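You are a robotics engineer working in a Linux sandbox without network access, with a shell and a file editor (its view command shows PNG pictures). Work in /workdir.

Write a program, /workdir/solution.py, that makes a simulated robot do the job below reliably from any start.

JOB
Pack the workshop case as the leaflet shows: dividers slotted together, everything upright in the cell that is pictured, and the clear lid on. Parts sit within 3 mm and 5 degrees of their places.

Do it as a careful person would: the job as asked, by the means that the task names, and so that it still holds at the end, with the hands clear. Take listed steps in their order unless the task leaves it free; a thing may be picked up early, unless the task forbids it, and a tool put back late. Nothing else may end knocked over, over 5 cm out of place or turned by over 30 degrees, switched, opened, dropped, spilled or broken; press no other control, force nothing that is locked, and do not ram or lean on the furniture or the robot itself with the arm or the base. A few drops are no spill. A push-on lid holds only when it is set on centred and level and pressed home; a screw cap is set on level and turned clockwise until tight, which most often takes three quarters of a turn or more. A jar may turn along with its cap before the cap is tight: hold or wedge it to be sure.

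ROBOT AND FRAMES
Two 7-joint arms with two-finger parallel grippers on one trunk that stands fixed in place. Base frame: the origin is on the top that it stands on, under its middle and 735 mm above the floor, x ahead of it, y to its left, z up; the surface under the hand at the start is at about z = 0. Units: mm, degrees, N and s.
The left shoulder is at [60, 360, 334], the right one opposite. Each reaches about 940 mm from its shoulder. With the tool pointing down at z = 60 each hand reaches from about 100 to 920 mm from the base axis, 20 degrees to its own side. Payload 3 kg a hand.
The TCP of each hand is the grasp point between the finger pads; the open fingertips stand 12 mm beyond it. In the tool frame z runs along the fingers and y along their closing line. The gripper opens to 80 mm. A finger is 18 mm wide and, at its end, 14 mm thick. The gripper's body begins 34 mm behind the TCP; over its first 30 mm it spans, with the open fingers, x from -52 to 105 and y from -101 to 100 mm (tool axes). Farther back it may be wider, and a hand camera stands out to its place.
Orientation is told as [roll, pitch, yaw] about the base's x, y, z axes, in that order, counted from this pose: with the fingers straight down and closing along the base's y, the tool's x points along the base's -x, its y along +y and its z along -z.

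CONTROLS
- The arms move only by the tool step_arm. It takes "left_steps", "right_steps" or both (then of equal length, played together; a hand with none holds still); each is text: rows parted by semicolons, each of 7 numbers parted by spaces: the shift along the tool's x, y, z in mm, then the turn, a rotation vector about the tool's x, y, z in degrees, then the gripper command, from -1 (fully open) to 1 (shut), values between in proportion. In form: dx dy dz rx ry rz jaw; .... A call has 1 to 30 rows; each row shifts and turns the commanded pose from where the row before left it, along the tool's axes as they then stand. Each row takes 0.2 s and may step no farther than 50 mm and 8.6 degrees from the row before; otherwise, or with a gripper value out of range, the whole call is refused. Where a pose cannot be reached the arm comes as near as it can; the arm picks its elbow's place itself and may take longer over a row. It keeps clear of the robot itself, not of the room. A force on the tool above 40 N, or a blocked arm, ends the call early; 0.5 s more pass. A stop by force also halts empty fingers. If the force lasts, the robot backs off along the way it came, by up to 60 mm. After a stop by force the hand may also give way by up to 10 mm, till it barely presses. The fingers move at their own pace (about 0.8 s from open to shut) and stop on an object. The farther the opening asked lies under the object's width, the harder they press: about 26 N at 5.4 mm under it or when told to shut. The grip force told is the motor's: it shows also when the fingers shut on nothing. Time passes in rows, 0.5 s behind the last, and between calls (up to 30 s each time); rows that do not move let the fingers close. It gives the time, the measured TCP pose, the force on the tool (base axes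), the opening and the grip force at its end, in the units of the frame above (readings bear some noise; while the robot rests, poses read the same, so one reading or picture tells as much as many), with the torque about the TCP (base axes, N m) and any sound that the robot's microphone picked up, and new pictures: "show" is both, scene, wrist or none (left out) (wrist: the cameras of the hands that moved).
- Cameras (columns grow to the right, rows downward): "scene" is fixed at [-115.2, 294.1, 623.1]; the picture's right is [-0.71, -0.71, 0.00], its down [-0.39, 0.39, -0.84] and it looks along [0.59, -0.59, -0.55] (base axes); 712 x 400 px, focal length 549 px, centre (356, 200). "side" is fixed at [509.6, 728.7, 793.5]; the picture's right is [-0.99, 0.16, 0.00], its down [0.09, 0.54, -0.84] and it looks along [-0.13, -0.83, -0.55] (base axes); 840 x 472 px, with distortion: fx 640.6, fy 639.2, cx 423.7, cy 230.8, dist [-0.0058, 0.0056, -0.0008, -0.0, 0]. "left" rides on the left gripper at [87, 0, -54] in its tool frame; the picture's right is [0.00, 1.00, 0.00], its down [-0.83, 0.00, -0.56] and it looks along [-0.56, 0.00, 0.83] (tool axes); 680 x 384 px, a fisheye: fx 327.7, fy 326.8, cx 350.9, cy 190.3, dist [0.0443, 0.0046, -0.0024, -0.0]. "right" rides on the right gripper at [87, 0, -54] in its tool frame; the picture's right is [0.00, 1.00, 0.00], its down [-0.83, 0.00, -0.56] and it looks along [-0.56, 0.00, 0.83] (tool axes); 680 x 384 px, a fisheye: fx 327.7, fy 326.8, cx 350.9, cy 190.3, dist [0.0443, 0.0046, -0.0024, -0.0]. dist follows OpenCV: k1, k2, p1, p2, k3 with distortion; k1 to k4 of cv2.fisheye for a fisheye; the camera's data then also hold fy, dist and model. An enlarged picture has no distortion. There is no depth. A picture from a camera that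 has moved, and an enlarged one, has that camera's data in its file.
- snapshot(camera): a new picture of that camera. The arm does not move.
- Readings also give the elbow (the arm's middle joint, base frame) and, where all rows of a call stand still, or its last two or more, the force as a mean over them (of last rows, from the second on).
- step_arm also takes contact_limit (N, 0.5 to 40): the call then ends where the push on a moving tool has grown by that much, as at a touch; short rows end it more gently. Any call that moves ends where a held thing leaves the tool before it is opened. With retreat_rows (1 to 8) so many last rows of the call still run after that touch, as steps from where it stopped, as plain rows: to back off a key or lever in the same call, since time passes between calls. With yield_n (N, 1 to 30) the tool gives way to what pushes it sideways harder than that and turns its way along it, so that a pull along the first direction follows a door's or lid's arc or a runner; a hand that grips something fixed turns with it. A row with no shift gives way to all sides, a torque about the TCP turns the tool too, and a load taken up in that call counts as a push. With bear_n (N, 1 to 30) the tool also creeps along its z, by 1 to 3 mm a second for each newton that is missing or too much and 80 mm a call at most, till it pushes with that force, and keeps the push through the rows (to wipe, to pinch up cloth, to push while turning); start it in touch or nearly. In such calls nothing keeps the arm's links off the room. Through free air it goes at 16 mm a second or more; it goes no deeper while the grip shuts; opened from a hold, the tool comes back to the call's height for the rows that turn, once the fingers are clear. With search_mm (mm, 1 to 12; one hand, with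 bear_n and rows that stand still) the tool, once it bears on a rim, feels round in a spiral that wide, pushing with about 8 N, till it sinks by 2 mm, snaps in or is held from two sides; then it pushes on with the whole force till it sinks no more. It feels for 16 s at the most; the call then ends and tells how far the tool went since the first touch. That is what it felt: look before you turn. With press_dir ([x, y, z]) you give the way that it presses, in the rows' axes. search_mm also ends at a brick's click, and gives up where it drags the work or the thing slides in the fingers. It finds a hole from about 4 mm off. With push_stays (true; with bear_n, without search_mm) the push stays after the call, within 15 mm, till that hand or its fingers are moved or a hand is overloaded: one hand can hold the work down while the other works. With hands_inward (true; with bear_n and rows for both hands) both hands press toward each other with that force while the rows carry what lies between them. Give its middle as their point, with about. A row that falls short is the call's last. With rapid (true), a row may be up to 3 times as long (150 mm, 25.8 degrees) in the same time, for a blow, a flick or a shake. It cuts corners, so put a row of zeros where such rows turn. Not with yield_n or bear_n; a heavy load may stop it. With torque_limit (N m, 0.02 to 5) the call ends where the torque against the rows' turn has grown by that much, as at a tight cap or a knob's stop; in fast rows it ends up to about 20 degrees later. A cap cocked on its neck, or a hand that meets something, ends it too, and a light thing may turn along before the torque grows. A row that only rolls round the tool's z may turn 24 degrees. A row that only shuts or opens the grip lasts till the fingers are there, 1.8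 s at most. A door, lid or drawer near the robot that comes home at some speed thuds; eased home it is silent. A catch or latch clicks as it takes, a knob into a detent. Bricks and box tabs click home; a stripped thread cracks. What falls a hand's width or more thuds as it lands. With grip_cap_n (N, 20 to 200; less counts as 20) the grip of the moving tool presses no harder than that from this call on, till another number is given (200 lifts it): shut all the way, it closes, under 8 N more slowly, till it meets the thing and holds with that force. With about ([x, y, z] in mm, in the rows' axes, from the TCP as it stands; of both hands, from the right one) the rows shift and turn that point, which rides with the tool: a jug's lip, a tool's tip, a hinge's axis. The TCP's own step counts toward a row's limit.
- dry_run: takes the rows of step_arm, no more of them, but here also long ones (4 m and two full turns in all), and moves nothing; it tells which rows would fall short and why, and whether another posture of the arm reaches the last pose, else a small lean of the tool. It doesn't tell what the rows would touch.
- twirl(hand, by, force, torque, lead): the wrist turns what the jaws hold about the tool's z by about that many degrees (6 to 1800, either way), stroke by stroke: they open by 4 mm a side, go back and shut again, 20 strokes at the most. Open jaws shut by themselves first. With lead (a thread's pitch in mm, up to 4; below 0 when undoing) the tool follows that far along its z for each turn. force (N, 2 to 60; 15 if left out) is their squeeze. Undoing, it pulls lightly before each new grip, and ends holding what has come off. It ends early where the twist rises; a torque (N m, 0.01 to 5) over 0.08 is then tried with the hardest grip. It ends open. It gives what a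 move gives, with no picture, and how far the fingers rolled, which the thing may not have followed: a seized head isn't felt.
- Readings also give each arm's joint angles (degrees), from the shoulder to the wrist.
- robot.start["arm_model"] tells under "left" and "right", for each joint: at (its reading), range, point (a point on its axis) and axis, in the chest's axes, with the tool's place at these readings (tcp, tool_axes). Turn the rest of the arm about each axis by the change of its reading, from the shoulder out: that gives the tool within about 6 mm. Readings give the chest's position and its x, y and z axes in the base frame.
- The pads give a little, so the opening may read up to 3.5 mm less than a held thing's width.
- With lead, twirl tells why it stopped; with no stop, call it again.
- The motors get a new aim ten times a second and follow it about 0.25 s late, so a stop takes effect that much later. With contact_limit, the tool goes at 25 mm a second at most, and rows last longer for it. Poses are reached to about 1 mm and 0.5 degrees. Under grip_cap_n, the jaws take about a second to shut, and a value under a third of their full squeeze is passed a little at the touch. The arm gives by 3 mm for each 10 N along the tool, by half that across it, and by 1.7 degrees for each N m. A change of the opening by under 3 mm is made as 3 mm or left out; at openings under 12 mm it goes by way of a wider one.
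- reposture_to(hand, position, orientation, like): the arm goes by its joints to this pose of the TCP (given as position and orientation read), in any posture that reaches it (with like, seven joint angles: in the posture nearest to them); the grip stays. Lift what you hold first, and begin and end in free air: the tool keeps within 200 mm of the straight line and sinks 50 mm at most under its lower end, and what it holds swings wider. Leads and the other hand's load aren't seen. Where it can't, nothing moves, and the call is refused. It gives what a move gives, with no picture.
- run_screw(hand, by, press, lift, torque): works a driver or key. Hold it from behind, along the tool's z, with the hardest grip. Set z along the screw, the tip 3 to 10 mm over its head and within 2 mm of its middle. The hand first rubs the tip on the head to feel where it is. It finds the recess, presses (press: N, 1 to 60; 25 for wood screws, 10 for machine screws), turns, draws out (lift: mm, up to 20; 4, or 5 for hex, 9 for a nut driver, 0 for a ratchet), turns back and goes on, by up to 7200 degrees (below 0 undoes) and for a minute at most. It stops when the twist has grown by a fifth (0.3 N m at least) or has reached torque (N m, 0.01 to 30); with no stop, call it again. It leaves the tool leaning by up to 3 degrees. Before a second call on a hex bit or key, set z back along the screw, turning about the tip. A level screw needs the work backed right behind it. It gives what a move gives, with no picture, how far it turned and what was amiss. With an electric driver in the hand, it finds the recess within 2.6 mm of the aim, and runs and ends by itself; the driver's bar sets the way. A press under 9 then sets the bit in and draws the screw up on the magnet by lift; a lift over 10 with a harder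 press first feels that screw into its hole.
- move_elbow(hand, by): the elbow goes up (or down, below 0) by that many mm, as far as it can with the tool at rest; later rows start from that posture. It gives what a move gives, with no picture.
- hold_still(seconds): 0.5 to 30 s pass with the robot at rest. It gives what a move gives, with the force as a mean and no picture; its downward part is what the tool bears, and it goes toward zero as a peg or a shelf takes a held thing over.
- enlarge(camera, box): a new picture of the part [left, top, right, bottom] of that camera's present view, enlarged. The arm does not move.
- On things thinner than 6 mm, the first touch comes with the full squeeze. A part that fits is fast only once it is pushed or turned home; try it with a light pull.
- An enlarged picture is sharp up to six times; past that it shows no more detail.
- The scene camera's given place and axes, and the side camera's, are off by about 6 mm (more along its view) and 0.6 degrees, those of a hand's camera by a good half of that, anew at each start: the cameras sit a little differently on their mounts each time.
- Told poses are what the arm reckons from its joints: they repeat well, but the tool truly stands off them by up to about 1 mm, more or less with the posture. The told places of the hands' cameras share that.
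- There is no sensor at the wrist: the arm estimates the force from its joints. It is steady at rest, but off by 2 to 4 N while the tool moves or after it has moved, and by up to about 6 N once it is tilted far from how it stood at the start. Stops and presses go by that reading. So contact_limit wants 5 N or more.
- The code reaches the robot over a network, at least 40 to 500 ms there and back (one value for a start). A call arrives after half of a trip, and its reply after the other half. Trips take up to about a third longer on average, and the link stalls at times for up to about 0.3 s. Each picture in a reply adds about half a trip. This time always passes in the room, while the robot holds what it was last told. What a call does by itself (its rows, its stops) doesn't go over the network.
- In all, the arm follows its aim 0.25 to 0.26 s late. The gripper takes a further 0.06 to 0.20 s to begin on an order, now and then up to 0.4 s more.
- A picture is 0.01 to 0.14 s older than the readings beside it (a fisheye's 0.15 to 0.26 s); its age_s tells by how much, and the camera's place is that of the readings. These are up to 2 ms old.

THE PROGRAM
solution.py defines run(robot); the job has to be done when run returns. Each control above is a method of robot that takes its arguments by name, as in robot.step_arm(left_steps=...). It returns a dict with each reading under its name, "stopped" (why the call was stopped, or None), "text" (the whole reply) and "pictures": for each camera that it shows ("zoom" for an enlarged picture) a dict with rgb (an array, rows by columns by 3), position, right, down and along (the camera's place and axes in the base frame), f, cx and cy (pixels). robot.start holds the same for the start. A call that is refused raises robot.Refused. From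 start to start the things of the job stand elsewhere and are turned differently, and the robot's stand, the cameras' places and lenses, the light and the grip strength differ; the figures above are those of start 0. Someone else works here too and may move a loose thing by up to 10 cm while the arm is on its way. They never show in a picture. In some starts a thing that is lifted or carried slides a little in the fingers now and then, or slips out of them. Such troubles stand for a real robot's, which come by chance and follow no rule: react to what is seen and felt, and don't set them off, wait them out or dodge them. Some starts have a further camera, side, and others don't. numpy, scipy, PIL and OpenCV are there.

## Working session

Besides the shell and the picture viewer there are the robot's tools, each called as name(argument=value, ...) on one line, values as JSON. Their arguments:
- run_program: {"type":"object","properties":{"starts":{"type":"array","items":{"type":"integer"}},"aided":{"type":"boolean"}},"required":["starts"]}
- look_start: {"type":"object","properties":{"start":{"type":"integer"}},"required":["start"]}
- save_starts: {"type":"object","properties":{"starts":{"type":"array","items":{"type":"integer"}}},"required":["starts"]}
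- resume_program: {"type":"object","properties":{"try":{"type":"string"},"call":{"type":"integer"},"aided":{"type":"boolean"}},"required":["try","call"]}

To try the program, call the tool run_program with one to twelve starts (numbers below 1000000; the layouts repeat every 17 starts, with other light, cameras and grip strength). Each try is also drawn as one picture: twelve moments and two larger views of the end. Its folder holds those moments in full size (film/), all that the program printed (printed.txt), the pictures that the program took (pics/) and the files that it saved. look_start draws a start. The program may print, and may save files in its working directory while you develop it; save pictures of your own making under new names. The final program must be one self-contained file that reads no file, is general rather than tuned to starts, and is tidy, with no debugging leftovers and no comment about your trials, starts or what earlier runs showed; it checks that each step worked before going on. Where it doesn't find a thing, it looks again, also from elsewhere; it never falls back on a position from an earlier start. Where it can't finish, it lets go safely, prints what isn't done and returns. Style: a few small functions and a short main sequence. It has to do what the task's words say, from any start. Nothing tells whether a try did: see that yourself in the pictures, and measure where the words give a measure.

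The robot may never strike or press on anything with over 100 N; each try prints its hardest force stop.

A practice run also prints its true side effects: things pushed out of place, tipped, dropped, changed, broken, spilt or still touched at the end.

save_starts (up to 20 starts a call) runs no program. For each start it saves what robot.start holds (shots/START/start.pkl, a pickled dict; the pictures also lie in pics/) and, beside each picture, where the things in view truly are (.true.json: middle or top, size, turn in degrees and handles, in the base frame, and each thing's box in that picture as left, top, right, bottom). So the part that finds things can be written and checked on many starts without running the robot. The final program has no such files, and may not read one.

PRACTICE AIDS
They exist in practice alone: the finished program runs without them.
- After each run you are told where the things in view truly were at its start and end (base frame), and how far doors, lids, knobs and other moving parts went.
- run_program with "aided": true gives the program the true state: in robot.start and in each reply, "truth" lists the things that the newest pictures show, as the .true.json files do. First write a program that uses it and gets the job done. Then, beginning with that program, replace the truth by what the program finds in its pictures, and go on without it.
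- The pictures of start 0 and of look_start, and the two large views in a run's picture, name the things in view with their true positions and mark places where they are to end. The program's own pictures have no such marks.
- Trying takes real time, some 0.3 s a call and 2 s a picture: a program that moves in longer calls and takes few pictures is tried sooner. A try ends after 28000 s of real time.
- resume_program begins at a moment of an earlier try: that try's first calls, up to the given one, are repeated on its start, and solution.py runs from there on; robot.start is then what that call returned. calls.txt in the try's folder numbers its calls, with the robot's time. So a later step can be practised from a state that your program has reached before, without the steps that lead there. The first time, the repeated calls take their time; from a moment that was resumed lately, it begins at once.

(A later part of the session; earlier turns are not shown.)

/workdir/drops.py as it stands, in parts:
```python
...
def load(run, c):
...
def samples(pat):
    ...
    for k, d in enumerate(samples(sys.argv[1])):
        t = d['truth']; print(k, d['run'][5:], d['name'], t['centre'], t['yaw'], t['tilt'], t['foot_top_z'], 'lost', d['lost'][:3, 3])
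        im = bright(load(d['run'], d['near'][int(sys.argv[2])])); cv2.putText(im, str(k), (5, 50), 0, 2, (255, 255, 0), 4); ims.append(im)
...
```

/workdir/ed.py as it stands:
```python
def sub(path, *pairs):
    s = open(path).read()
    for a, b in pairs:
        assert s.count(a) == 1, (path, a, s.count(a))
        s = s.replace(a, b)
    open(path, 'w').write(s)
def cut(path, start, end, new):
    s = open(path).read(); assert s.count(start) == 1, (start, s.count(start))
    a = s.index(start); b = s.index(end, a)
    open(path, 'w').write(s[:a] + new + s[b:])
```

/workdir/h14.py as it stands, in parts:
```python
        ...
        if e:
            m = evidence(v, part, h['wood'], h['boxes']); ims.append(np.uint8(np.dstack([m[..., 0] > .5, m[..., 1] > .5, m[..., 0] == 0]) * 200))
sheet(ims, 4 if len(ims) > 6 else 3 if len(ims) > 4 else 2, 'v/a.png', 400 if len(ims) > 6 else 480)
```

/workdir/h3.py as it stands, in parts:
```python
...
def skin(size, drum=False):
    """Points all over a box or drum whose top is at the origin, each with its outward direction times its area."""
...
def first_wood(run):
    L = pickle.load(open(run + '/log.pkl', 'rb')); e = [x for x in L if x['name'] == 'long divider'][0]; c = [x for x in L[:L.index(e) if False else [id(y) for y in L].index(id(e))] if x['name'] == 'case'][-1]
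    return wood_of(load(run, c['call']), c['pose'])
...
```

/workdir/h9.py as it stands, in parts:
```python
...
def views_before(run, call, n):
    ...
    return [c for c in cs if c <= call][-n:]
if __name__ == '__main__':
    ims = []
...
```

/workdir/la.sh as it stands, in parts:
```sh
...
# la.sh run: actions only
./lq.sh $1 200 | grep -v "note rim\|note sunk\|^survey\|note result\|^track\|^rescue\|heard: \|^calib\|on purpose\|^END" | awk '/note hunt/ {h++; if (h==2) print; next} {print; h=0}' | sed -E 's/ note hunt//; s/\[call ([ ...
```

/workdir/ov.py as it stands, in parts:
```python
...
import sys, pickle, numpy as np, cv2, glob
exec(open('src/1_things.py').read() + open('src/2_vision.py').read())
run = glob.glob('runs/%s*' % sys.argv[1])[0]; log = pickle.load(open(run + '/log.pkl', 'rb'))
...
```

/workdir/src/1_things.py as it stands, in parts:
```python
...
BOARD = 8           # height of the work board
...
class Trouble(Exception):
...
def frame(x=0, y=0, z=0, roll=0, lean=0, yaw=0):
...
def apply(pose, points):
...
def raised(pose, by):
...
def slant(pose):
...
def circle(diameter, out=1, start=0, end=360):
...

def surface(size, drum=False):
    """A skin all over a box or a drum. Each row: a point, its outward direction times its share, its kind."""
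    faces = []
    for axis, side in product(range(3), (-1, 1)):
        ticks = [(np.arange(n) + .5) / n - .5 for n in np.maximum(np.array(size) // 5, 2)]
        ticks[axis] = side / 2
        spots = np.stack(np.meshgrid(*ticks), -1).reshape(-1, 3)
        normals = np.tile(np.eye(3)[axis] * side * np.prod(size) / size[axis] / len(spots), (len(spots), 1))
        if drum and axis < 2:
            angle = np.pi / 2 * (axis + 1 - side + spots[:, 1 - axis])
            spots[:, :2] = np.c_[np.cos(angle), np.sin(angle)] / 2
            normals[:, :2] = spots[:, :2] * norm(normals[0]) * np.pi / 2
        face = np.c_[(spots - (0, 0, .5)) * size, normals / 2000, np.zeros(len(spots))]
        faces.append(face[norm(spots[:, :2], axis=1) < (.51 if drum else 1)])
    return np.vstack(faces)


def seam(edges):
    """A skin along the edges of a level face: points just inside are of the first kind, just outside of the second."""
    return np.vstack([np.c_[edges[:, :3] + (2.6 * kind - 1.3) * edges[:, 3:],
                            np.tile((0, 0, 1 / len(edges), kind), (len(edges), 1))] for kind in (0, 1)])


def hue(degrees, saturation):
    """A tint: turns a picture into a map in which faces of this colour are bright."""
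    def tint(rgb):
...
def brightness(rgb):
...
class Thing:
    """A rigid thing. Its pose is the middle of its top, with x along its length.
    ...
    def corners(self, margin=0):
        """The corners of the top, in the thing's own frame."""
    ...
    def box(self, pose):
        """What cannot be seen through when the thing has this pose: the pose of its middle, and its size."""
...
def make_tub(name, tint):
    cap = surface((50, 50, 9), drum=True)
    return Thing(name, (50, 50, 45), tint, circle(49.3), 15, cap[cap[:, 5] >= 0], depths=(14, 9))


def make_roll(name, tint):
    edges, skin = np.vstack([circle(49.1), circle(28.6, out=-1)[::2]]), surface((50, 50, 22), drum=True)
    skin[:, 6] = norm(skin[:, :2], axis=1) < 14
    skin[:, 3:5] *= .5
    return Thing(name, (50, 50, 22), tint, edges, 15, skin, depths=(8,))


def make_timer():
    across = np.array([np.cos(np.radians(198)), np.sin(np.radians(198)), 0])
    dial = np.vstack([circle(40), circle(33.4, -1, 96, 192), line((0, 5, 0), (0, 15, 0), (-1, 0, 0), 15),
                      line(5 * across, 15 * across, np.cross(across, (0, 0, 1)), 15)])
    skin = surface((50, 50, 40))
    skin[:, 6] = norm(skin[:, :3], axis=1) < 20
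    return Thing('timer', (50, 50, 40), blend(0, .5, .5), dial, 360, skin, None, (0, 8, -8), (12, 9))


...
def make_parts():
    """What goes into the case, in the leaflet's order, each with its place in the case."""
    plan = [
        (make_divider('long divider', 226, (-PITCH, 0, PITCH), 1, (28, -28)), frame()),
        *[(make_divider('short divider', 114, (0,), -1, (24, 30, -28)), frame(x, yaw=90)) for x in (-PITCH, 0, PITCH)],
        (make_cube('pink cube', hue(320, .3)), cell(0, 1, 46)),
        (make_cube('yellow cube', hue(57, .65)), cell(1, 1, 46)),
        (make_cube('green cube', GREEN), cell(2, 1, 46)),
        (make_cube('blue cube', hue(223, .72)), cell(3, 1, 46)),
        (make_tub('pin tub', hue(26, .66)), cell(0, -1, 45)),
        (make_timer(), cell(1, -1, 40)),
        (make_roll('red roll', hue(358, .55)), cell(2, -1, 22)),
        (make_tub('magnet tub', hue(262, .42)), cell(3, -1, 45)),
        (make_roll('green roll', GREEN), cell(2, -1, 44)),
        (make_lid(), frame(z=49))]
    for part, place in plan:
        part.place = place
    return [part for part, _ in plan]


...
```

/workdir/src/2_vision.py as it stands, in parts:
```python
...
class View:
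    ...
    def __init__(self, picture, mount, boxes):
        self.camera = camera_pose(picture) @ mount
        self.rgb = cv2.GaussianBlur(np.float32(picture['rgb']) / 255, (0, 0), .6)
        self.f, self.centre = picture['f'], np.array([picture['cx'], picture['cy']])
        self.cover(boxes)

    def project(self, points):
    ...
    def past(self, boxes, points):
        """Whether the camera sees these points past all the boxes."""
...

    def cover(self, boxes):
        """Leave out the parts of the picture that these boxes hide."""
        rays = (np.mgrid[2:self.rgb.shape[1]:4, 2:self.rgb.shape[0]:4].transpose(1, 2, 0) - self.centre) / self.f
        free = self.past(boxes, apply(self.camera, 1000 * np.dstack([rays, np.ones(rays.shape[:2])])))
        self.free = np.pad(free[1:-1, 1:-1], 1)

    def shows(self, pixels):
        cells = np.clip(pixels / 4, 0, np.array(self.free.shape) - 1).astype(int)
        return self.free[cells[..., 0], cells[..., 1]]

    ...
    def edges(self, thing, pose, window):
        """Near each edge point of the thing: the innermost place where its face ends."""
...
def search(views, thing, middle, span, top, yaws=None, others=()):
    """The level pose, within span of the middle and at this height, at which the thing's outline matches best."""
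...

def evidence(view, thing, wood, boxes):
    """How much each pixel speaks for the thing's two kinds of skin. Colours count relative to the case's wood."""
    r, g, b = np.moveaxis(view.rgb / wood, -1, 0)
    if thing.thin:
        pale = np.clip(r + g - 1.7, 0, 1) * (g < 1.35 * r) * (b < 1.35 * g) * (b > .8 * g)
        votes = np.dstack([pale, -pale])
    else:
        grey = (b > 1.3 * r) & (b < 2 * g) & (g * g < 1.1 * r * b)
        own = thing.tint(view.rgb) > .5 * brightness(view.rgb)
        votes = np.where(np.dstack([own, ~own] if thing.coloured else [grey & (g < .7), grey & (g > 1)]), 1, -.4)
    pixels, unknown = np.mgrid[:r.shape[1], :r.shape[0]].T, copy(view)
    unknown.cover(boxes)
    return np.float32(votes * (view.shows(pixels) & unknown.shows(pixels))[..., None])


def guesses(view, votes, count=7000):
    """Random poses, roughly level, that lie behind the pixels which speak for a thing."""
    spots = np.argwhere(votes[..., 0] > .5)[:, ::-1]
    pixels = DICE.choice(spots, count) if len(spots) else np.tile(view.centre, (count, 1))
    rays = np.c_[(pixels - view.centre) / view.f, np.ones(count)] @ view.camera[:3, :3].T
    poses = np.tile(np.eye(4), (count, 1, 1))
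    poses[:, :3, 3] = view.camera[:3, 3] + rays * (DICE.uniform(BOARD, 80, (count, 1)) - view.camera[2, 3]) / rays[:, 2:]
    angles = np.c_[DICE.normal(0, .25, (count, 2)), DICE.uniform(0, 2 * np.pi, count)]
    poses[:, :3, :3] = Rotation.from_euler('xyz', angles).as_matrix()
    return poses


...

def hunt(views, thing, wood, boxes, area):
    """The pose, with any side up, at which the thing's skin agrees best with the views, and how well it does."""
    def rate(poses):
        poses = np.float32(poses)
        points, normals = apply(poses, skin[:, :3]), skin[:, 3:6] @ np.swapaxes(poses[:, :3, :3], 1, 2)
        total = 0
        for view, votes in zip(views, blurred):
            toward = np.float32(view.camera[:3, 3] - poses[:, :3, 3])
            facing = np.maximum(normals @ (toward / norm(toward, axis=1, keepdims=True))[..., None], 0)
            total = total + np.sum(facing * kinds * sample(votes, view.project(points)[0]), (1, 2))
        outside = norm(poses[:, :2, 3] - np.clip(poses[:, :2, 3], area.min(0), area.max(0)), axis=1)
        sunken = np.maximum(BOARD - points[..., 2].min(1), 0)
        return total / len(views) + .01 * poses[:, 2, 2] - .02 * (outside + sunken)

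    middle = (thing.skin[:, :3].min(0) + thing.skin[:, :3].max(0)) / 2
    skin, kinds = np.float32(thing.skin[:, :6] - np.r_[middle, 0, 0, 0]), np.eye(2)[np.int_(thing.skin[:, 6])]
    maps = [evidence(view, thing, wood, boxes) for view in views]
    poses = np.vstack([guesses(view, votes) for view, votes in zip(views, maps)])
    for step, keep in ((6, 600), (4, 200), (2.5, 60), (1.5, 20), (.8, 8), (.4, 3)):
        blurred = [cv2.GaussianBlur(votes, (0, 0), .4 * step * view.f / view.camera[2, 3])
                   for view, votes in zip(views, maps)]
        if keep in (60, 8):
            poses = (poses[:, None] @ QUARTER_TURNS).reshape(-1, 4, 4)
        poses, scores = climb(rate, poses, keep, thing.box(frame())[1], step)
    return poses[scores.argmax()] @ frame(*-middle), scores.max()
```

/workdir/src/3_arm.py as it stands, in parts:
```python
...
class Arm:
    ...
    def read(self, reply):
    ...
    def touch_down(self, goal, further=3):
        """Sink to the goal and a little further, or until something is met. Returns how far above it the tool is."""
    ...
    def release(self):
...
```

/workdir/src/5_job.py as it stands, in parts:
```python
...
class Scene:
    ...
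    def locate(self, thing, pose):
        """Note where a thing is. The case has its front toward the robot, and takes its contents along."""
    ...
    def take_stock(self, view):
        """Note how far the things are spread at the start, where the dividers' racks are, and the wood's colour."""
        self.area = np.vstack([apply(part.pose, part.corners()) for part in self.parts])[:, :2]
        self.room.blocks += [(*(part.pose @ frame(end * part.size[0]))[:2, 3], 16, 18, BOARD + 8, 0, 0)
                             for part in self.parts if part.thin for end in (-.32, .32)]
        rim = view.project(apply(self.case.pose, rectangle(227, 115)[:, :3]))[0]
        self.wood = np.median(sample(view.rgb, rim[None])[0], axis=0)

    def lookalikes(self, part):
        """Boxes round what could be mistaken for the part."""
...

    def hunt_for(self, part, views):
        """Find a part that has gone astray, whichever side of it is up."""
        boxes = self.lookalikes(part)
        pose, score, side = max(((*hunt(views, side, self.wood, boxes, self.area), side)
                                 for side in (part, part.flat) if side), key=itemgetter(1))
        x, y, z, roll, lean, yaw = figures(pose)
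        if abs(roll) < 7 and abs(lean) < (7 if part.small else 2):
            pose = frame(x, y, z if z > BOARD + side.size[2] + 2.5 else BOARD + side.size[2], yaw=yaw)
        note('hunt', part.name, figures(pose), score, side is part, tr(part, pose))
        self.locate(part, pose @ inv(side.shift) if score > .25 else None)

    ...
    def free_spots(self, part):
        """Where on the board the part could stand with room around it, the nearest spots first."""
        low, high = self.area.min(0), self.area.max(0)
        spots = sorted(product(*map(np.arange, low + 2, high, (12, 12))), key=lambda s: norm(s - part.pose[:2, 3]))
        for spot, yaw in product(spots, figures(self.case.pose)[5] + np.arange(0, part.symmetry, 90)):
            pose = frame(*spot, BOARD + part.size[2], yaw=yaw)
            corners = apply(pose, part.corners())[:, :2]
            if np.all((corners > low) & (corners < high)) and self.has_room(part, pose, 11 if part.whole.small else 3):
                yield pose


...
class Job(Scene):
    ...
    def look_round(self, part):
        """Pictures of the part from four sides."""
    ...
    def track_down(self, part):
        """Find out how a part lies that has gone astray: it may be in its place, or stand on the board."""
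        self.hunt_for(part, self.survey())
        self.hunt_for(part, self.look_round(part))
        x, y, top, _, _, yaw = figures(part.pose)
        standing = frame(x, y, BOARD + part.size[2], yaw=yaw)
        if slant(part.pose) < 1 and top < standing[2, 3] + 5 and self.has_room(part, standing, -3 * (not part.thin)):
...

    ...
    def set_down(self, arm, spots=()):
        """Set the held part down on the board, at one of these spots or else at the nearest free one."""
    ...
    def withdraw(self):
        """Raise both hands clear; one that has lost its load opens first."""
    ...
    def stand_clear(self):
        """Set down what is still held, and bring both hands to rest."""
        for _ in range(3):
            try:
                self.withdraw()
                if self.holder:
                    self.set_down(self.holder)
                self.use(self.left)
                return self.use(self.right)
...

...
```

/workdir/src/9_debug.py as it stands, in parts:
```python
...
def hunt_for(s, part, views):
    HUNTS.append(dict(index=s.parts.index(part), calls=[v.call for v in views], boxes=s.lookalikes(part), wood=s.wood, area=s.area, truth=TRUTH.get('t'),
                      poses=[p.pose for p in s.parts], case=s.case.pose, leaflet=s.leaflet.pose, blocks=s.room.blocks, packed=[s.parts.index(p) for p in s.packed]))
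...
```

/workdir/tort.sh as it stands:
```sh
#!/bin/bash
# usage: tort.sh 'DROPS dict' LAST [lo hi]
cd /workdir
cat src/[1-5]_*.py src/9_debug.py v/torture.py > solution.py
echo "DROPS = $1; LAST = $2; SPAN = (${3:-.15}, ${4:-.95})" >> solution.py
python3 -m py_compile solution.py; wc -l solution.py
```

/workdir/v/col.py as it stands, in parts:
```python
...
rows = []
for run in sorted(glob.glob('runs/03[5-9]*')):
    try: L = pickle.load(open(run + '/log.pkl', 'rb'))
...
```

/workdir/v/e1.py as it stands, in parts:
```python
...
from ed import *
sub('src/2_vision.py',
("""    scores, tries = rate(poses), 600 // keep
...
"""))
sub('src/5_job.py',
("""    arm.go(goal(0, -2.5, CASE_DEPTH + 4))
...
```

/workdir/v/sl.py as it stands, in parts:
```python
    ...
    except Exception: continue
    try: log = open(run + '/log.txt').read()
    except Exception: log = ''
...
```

View /workdir/v/a.png

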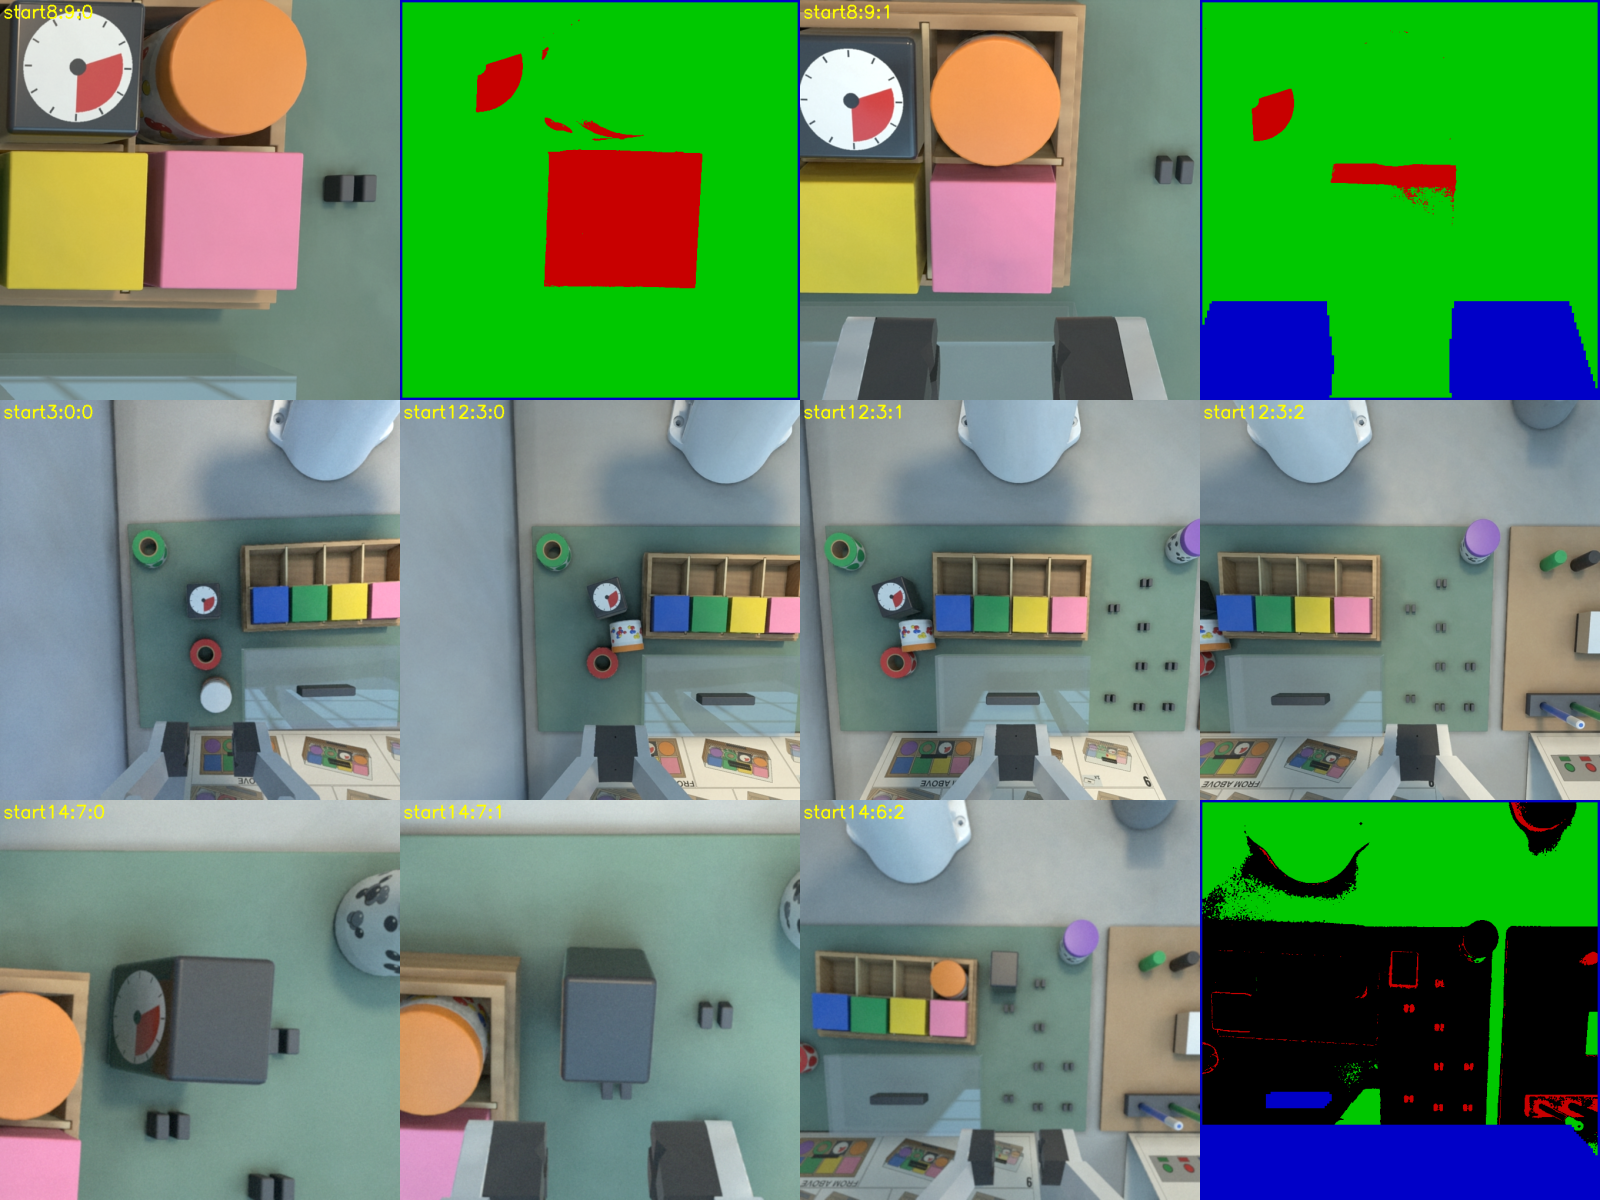

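```bash
cd /workdir; cp -r src src_v3; cat > v/e2.py <<'E'
import sys; sys.path.insert(0, '.')
from ed import *
sub('src/1_things.py',
('''def surface(size, drum=False):
    """A skin all over a box or a drum. Each row: a point, its outward direction times its share, its kind."""''',
'''def surface(size, drum=False):
    """A skin all over a box or a drum.

    Each row: a point, its outward direction times its share, and how it shows the thing's own colour and white.
    """'''),
("normals / 2000, np.zeros(len(spots))]", "normals / 2000, np.tile((1, 0), (len(spots), 1))]"),
('''    """A skin along the edges of a level face: points just inside are of the first kind, just outside of the second."""
    return np.vstack([np.c_[edges[:, :3] + (2.6 * kind - 1.3) * edges[:, 3:],
                            np.tile((0, 0, 1 / len(edges), kind), (len(edges), 1))] for kind in (0, 1)])''',
'''    """A skin along the edges of a level face: just inside it has the thing's colour, just outside it has not."""
    return np.vstack([np.c_[edges[:, :3] - 1.3 * inside * edges[:, 3:],
                            np.tile((0, 0, 1 / len(edges), inside, 0), (len(edges), 1))] for inside in (1, -1)])'''),
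('''    cap = surface((50, 50, 9), drum=True)
    return Thing(name, (50, 50, 45), tint, circle(49.3), 15, cap[cap[:, 5] >= 0], depths=(14, 9))''',
'''    skin = surface((50, 50, 45), drum=True)
    skin[skin[:, 2] < -9, 6:] = 0, .6
    return Thing(name, (50, 50, 45), tint, circle(49.3), 15, skin, depths=(14, 9))'''),
('''    skin[:, 6] = norm(skin[:, :2], axis=1) < 14
''', '''    skin[norm(skin[:, :2], axis=1) < 14, 6] = -1
'''),
('''    skin[:, 6] = norm(skin[:, :3], axis=1) < 20
''', '''    skin[norm(skin[:, :3], axis=1) < 20, 6:] = 0, 1
'''),
("hue(358, .55)", "hue(0, .58)"))
cut('src/2_vision.py', "    def cover(self, boxes):", "    def shows(self, pixels):", '''    def cells_past(self, boxes):
        """For each cell of 4 x 4 pixels: whether none of these boxes is seen there."""
        rays = (np.mgrid[2:self.rgb.shape[1]:4, 2:self.rgb.shape[0]:4].transpose(1, 2, 0) - self.centre) / self.f
        free = self.past(boxes, apply(self.camera, 1000 * np.dstack([rays, np.ones(rays.shape[:2])])))
        return np.pad(free[1:-1, 1:-1], 1)

''')
sub('src/2_vision.py', ("        self.cover(boxes)\n", "        self.free = self.cells_past(boxes)\n"))
cut('src/2_vision.py', "def evidence(", "def guesses(", '''def evidence(view, thing, wood, lookalikes, greys):
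    """How much each pixel speaks for the thing's own colour and for white, with the case's wood as the standard.

    Nothing counts where one of the boxes of lookalikes is seen, and no grey where one of the greys is.
    """
    def vote(seen, boxes, against=-.4):
        cells = np.float32(view.free & view.cells_past(lookalikes + boxes)).T
        return np.where(seen, seen, against) * cv2.resize(cells, seen.shape[::-1], interpolation=cv2.INTER_NEAREST)

    r, g, b = np.moveaxis(view.rgb / wood, -1, 0)
    grey = (b > 1.2 * r) & (b < 2 * g) & (g * g < 1.1 * r * b)
    if thing.thin:
        own = vote(np.clip(r + g - 1.7, 0, 1) * (g < 1.35 * r) * (b < 1.35 * g) * (b > .8 * g), [], 0)
    elif thing.coloured:
        rgb = np.dstack([1.12 * r, g, .77 * b])
        own = vote(thing.tint(rgb) > .5 * brightness(rgb), [])
    else:
        own = vote(grey & (g < .8), greys)
    return np.float32(np.dstack([own, vote(grey & (g > .75), greys) * thing.skin[:, 7].any()]))


''')
sub('src/2_vision.py',
("np.argwhere(votes[..., 0] > .5)", "np.argwhere(votes.max(-1) > .5)"),
("def hunt(views, thing, wood, boxes, area):", "def hunt(views, maps, thing, area):"),
("the thing's skin agrees best with the views, and", "the thing's skin agrees best with the evidence, and"),
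("facing * kinds * sample", "facing * skin[:, 6:] * sample"),
("np.clip(poses[:, :2, 3], area.min(0), area.max(0))", "np.clip(poses[:, :2, 3], *area)"),
('''    skin, kinds = np.float32(thing.skin[:, :6] - np.r_[middle, 0, 0, 0]), np.eye(2)[np.int_(thing.skin[:, 6])]
    maps = [evidence(view, thing, wood, boxes) for view in views]
''', '''    skin = np.float32(thing.skin - np.r_[middle, np.zeros(5)])
'''))
sub('src/5_job.py',
('''        self.area = np.vstack([apply(part.pose, part.corners()) for part in self.parts])[:, :2]
''', '''        corners = np.vstack([apply(part.pose, part.corners()) for part in self.parts])[:, :2]
        self.area = np.array([corners.min(0), corners.max(0)])
'''),
('''    def hunt_for(self, part, views):
        """Find a part that has gone astray, whichever side of it is up."""
        boxes = self.lookalikes(part)
        pose, score, side = max(((*hunt(views, side, self.wood, boxes, self.area), side)
                                 for side in (part, part.flat) if side), key=itemgetter(1))
''', '''    def greys(self, part):
        """Boxes round what looks grey or white behind the part: the top all round the board, and the clear lid."""
        middle, size = self.area.mean(0), np.ptp(self.area, axis=0) + 30
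        boxes = [(frame(*middle + size * way, BOARD), (*size, 1)) for way in product((-1, 0, 1), repeat=2) if any(way)]
        return boxes + [(self.lid.pose @ frame(z=-40), (241, 129, 33))] * (part is not self.lid)

    def hunt_for(self, part, views):
        """Find a part that has gone astray, whichever side of it is up."""
        maps = [evidence(view, part, self.wood, self.lookalikes(part), self.greys(part)) for view in views]
        pose, score, side = max(((*hunt(views, maps, side, self.area), side) for side in (part, part.flat) if side),
                                key=itemgetter(1))
'''),
("        low, high = self.area.min(0), self.area.max(0)\n", "        low, high = self.area\n"))
E
python3 v/e2.py; cat h9.py | head -20; cat > h11.py <<'E'
"""hunts against truth: h11.py name-part [runglob]"""
from drops import *
from h3 import first_wood
from h9 import views_before
import re
def cases(word):
    for d in samples('030*'):
        if word in d['name'] and d['truth']['centre'][2] < 200:
            yield d['run'], d['name'], d['wide'], d['near'], d['truth']['centre'][:2], d['truth']['foot_top_z'][1], d['truth']['tilt']
    for run in sorted(glob.glob('runs/03[5-9]*') + glob.glob('runs/0[4-9]*')):
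        last = None; seen = set()
        try: lines = open(run + '/log.txt').read().split('\n')
        except Exception: continue
        for i, l in enumerate(lines):
            m = re.match(r'track_down \[call (\d+) t \d+\] (.*)', l)
            if m and word in m[2]:
                hs = [x for x in lines[i + 1:i + 12] if 'note hunt' in x][:2]
                if not hs: continue
                t = re.search(r'TRUE \[(.*), (.*)\] top (.*) yaw (.*) tilt (.*)', hs[0])
                if not t: continue
                key = (m[2], float(t[1]) // 25, float(t[2]) // 25, float(t[5]) // 10)
                if key in seen: continue
                seen.add(key)
                cs = [c for c in views_before(run, int(m[1]) + 30, 999) if c > int(m[1])][:7]
                yield run, m[2], cs[:3], cs[3:] if len(hs) > 1 else [], [float(t[1]), float(t[2])], float(t[3]), float(t[5])
def scene(run, name, call):
    s = Scene(); names = [p.name for p in s.parts]; part = s.parts[names.index(name)]
    L = pickle.load(open(run + '/log.pkl', 'rb')); k = [x['name'] for x in L].index('long divider')
    for p, x in zip(s.parts, L[k:k + 14]): p.pose = x['pose']
    c = np.vstack([apply(p.pose, p.corners()) for p in s.parts])[:, :2]; s.area = np.array([c.min(0), c.max(0)])
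    s.wood = first_wood(run); s.leaflet.pose = frame(s.lid.pose[0, 3] + 78, -370)
    for x in L:
        if x['call'] <= call and x['support'] > .5:
            if x['name'] == 'case': s.locate(s.case, x['pose'])
            elif x['name'] in names[4:]: s.parts[names.index(x['name'])].pose = x['pose']
    return s, part
if __name__ == '__main__':
    for run, name, wide, near, c, top, tilt in cases(sys.argv[1]):
        if len(sys.argv) > 2 and not re.search(sys.argv[2], run): continue
        j, part = scene(run, name, wide[0])
        s = '%s:%d %s true %s top %.0f tilt %.0f' % (run[5:], wide[0], name, np.int_(c), top, tilt)
        for cs in (wide, near):
            if not cs: continue
            views = [load(run, x) for x in cs]
            pose, score = hunt(views, [evidence(v, part, j.wood, j.lookalikes(part), j.greys(part)) for v in views], part, j.area)
            m = part.box(pose)[0][:3, 3]
            s += ' | d %s z %.0f slant %.0f sc %.2f' % ((m[:2] - c).round().astype(int), apply(pose, surface(part.box(pose)[1], part.round)[:, :3])[:, 2].max(), slant(pose), score)
        print(re.sub(' +', ' ', s), flush=True)
E
(python3 h11.py tub > v/c_tub.txt 2>&1; python3 h11.py roll > v/c_roll.txt 2>&1) & (python3 h11.py timer > v/c_timer.txt 2>&1); wait; cat v/c_tub.txt v/c_timer.txt v/c_roll.txt | cut -c1-190
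```

```text
"""evidence maps: h9.py run index call..."""
from drops import *
from h3 import first_wood
import os
def views_before(run, call, n):
    cs = sorted(int(f[-7:-4]) if f[-8] == 'w' else int(f[-8:-4]) for f in glob.glob(run + '/view*.npz'))
    return [c for c in cs if c <= call][-n:]
if __name__ == '__main__':
    ims = []
    for spec in sys.argv[1:]:
        r, i, call, which = spec.split(':'); run = 'runs/' + r; part = make_parts()[int(i)]; wood = first_wood(run)
        cs = views_before(run, int(call), 7)
        for c in [cs[int(k)] for k in which]:
            v = load(run, c); e = evidence(v, part, wood, [])
            ims += [bright(v), np.uint8(np.dstack([e[..., 0] > .5, e[..., 1] > .5, e[..., 1] > .5]) * 255)]
    sheet(ims, 4, 'v/a.png', 300)
030_start10:385 magnet tub true [ 273 -391] top 94 tilt 58 | d [0 1] z 86 slant 58 sc 0.86 | d [0 1] z 88 slant 58 sc 0.88
030_start3:375 magnet tub true [ 216 -109] top 53 tilt 0 | d [-2 1] z 53 slant 0 sc 0.71 | d [-1 1] z 55 slant 3 sc 1.03
035_start10:719 pin tub true [ 407 -616] top 53 tilt 0 | d [ 0 -2] z 59 slant 8 sc 0.63 | d [1 0] z 54 slant 1 sc 0.95
035_start2:679 pin tub true [ 377 -601] top 53 tilt 0 | d [ 0 -1] z 53 slant 0 sc 0.65 | d [ 0 -1] z 53 slant 0 sc 0.95
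035_start5:637 pin tub true [ 383 -603] top 53 tilt 0 | d [0 1] z 53 slant 0 sc 0.64 | d [0 1] z 53 slant 0 sc 0.95
038_start12:592 pin tub true [ 381 -518] top 77 tilt 69 | d [0 0] z 68 slant 72 sc 0.75 | d [0 2] z 68 slant 72 sc 0.81
038_start12:618 pin tub true [ 373 -519] top 68 tilt 89 | d [-1 -1] z 60 slant 93 sc 0.41 | d [-1 0] z 62 slant 94 sc 0.56
038_start14:664 pin tub true [ 353 -463] top 105 tilt 0 | d [-1 0] z 105 slant 0 sc 0.98 | d [-1 0] z 106 slant 1 sc 0.97
038_start14:698 pin tub true [ 257 -536] top 53 tilt 0 | d [-5 -5] z 69 slant 26 sc 0.57 | d [-1 1] z 54 slant 1 sc 0.91
038_start3:314 pin tub true [ 470 -535] top 53 tilt 180 | d [11 -2] z 63 slant 97 sc 0.38 | d [-1 1] z 55 slant 177 sc 0.37
038_start8:474 pin tub true [ 317 -377] top 105 tilt 0 | d [-1 0] z 107 slant 2 sc 1.08 | d [-1 0] z 106 slant 2 sc 1.02
038_start8:508 pin tub true [ 258 -534] top 53 tilt 0 | d [-2 -3] z 61 slant 11 sc 0.70 | d [1 1] z 55 slant 2 sc 0.91
030_start10:309 timer true [ 268 -454] top 86 tilt 90 | d [-2 1] z 81 slant 88 sc 1.30 | d [2 0] z 82 slant 96 sc 1.20
030_start3:309 timer true [ 272 -410] top 97 tilt 46 | d [-1 -1] z 92 slant 46 sc 1.33 | d [0 1] z 94 slant 46 sc 0.95
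035_start10:794 timer true [ 279 -341] top 78 tilt 42 | d [0 1] z 76 slant 41 sc 1.11 | d [0 1] z 77 slant 43 sc 1.08
035_start10:872 timer true [ 263 -320] top 78 tilt 43 | d [0 1] z 78 slant 43 sc 0.96 | d [0 1] z 77 slant 44 sc 1.07
035_start10:962 timer true [ 275 -310] top 78 tilt 43 | d [1 1] z 77 slant 44 sc 1.00 | d [0 1] z 77 slant 45 sc 1.07
035_start10:1040 timer true [ 288 -297] top 78 tilt 44 | d [0 1] z 77 slant 44 sc 0.94 | d [0 0] z 77 slant 43 sc 1.00
035_start10:1196 timer true [ 302 -305] top 78 tilt 42 | d [1 1] z 76 slant 43 sc 1.07 | d [0 1] z 77 slant 44 sc 1.02
035_start10:1274 timer true [ 297 -299] top 76 tilt 57 | d [0 1] z 74 slant 55 sc 0.91 | d [1 1] z 74 slant 56 sc 0.98
035_start10:1326 timer true [ 298 -300] top 76 tilt 61 | d [1 1] z 76 slant 63 sc 0.89 | d [1 1] z 73 slant 62 sc 0.97
035_start10:1378 timer true [ 279 -309] top 64 tilt 90 | d [-3 9] z 71 slant 87 sc 0.74 | d [ 165 -115] z 96 slant 0 sc 0.01
035_start2:756 timer true [ 310 -548] top 48 tilt 0 | d [-1 -1] z 51 slant 4 sc 0.73 | d [ 0 -6] z 59 slant 15 sc 0.47
035_start5:712 timer true [ 310 -564] top 48 tilt 180 | d [-2 1] z 51 slant 177 sc 0.85 | d [0 2] z 50 slant 178 sc 1.18
035_start5:738 timer true [ 296 -584] top 48 tilt 180 | d [-1 0] z 54 slant 175 sc 0.81 | d [-1 1] z 49 slant 178 sc 1.19
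035_start5:816 timer true [ 249 -599] top 48 tilt 180 | d [-1 0] z 62 slant 87 sc 0.75 | d [0 1] z 48 slant 180 sc 1.14
035_start5:844 timer true [ 253 -618] top 48 tilt 180 | d [ 0 -1] z 65 slant 86 sc 0.74 | d [-68 102] z 143 slant 49 sc 0.03
035_start5:962 timer true [ 245 -612] top 48 tilt 180 | d [-2 0] z 64 slant 78 sc 0.72 | d [-4 0] z 51 slant 177 sc 1.12
035_start5:988 timer true [ 251 -632] top 48 tilt 180 | d [ 0 -3] z 73 slant 76 sc 0.70 | d [0 1] z 49 slant 178 sc 1.09
035_start5:1490 timer true [ 289 -633] top 48 tilt 180 | d [ 0 -4] z 66 slant 96 sc 0.79 | d [ 0 -4] z 59 slant 167 sc 1.14
038_start14:773 timer true [ 281 -458] top 86 tilt 90 | d [-4 1] z 79 slant 93 sc 1.40 | d [-1 0] z 84 slant 95 sc 1.23
038_start14:809 timer true [ 277 -212] top 58 tilt 90 | d [-3 -6] z 83 slant 76 sc 0.40 | d [0 0] z 59 slant 92 sc 0.70
038_start14:846 timer true [ 282 -205] top 48 tilt 180 | d [-3 1] z 72 slant 84 sc 0.68 | d [ 227 -424] z 176 slant 28 sc 0.03
038_start14:908 timer true [ 252 -211] top 58 tilt 90 | d [-16 1] z 78 slant 33 sc 0.45 | d [ -18 -445] z 185 slant 35 sc 0.06
038_start8:583 timer true [ 311 -522] top 58 tilt 90 | d [-5 0] z 66 slant 92 sc 0.64 | d [0 2] z 60 slant 93 sc 0.91
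038_start8:619 timer true [ 314 -547] top 48 tilt 0 | d [0 1] z 50 slant 1 sc 0.83 | d [0 2] z 49 slant 1 sc 0.94
030_start10:347 red roll true [ 314 -442] top 82 tilt 0 | d [-1 1] z 84 slant 5 sc 0.62 | d [0 1] z 82 slant 1 sc 0.71
030_start10:423 green roll true [ 263 -573] top 30 tilt 180 | d [1 1] z 38 slant 10 sc 0.45 | d [0 1] z 32 slant 3 sc 0.73
030_start3:413 green roll true [ 291 -567] top 30 tilt 180 | d [0 1] z 35 slant 7 sc 0.47 | d [0 0] z 31 slant 1 sc 0.74
035_start2:975 red roll true [ 395 -538] top 30 tilt 0 | d [0 0] z 30 slant 0 sc 0.73 | d [0 0] z 30 slant 0 sc 0.75
035_start2:1023 red roll true [ 240 -416] top 74 tilt 129 | d [1 0] z 63 slant 46 sc 0.70 | d [0 0] z 64 slant 48 sc 0.56
038_start8:694 red roll true [ 302 -429] top 90 tilt 37 | d [1 0] z 89 slant 35 sc 0.45 | d [-27 74] z 74 slant 26 sc 0.07
```

```bash
cd /workdir; cat runs/0[2-3]*/printed.txt | grep "is not where\|has been moved" | sort | uniq -c | sort -rn; cat > v/e3.py <<'E'
import sys; sys.path.insert(0, '.')
from ed import *
sub('src/5_job.py',
('''        self.hunt_for(part, self.look_round(part))
        x, y, top''', '''        views = self.look_round(part)
        self.hunt_for(part, views)
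        if part.symmetry == 360 and slant(part.pose) < 1:    # only its outline tells which way it faces
            part.pose = search(views, part, part.pose[:2, 3], 2, part.pose[2, 3])[0]
        x, y, top'''),
('''        """Set down what is still held, and bring both hands to rest."""
        for _ in range(3):
            try:
                self.withdraw()
                if self.holder:
                    self.set_down(self.holder)
''', '''        """Set down what is still held, if need be right under the hand, and bring both hands to rest."""
        for attempt in range(3):
            try:
                self.withdraw()
                if (arm := self.holder) and attempt:
                    arm.touch_down(raised(arm.pose, BOARD + 16 - arm.pose[2, 3]))
                    arm.release()
                elif arm:
                    self.set_down(arm)
'''))
sub('src/9_debug.py', ("boxes=s.lookalikes(part),", "boxes=s.lookalikes(part), greys=s.greys(part),"))
sub('h14.py', ("h['boxes'])", "h['boxes'], h.get('greys', []))"))
E
python3 v/e3.py; ./tort.sh '{i:1 for i in range(8,14)}' 14
```

```text
     40 the case is not where it was looked for
     10 the green cube is not where it was looked for
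      8 the pin tub is not where it was looked for
      8 the blue cube is not where it was looked for
      4 the case has been moved
      4 the blue cube has been moved
      2 the yellow cube is not where it was looked for
      2 the pink cube is not where it was looked for
      1 the timer is not where it was looked for
      1 the timer has been moved
      1 the short divider has been moved short divider 174
      1 the short divider has been moved
      1 the red roll is not where it was looked for
      1 the magnet tub is not where it was looked for
      1 the lid has been moved lid 80
      1 the green roll is not where it was looked for
      1 <run_path>.Trouble: the yellow cube is not where it was looked for
      1     raise Trouble(f'the {thing.name} is not where it was looked for')
1531 solution.py
```

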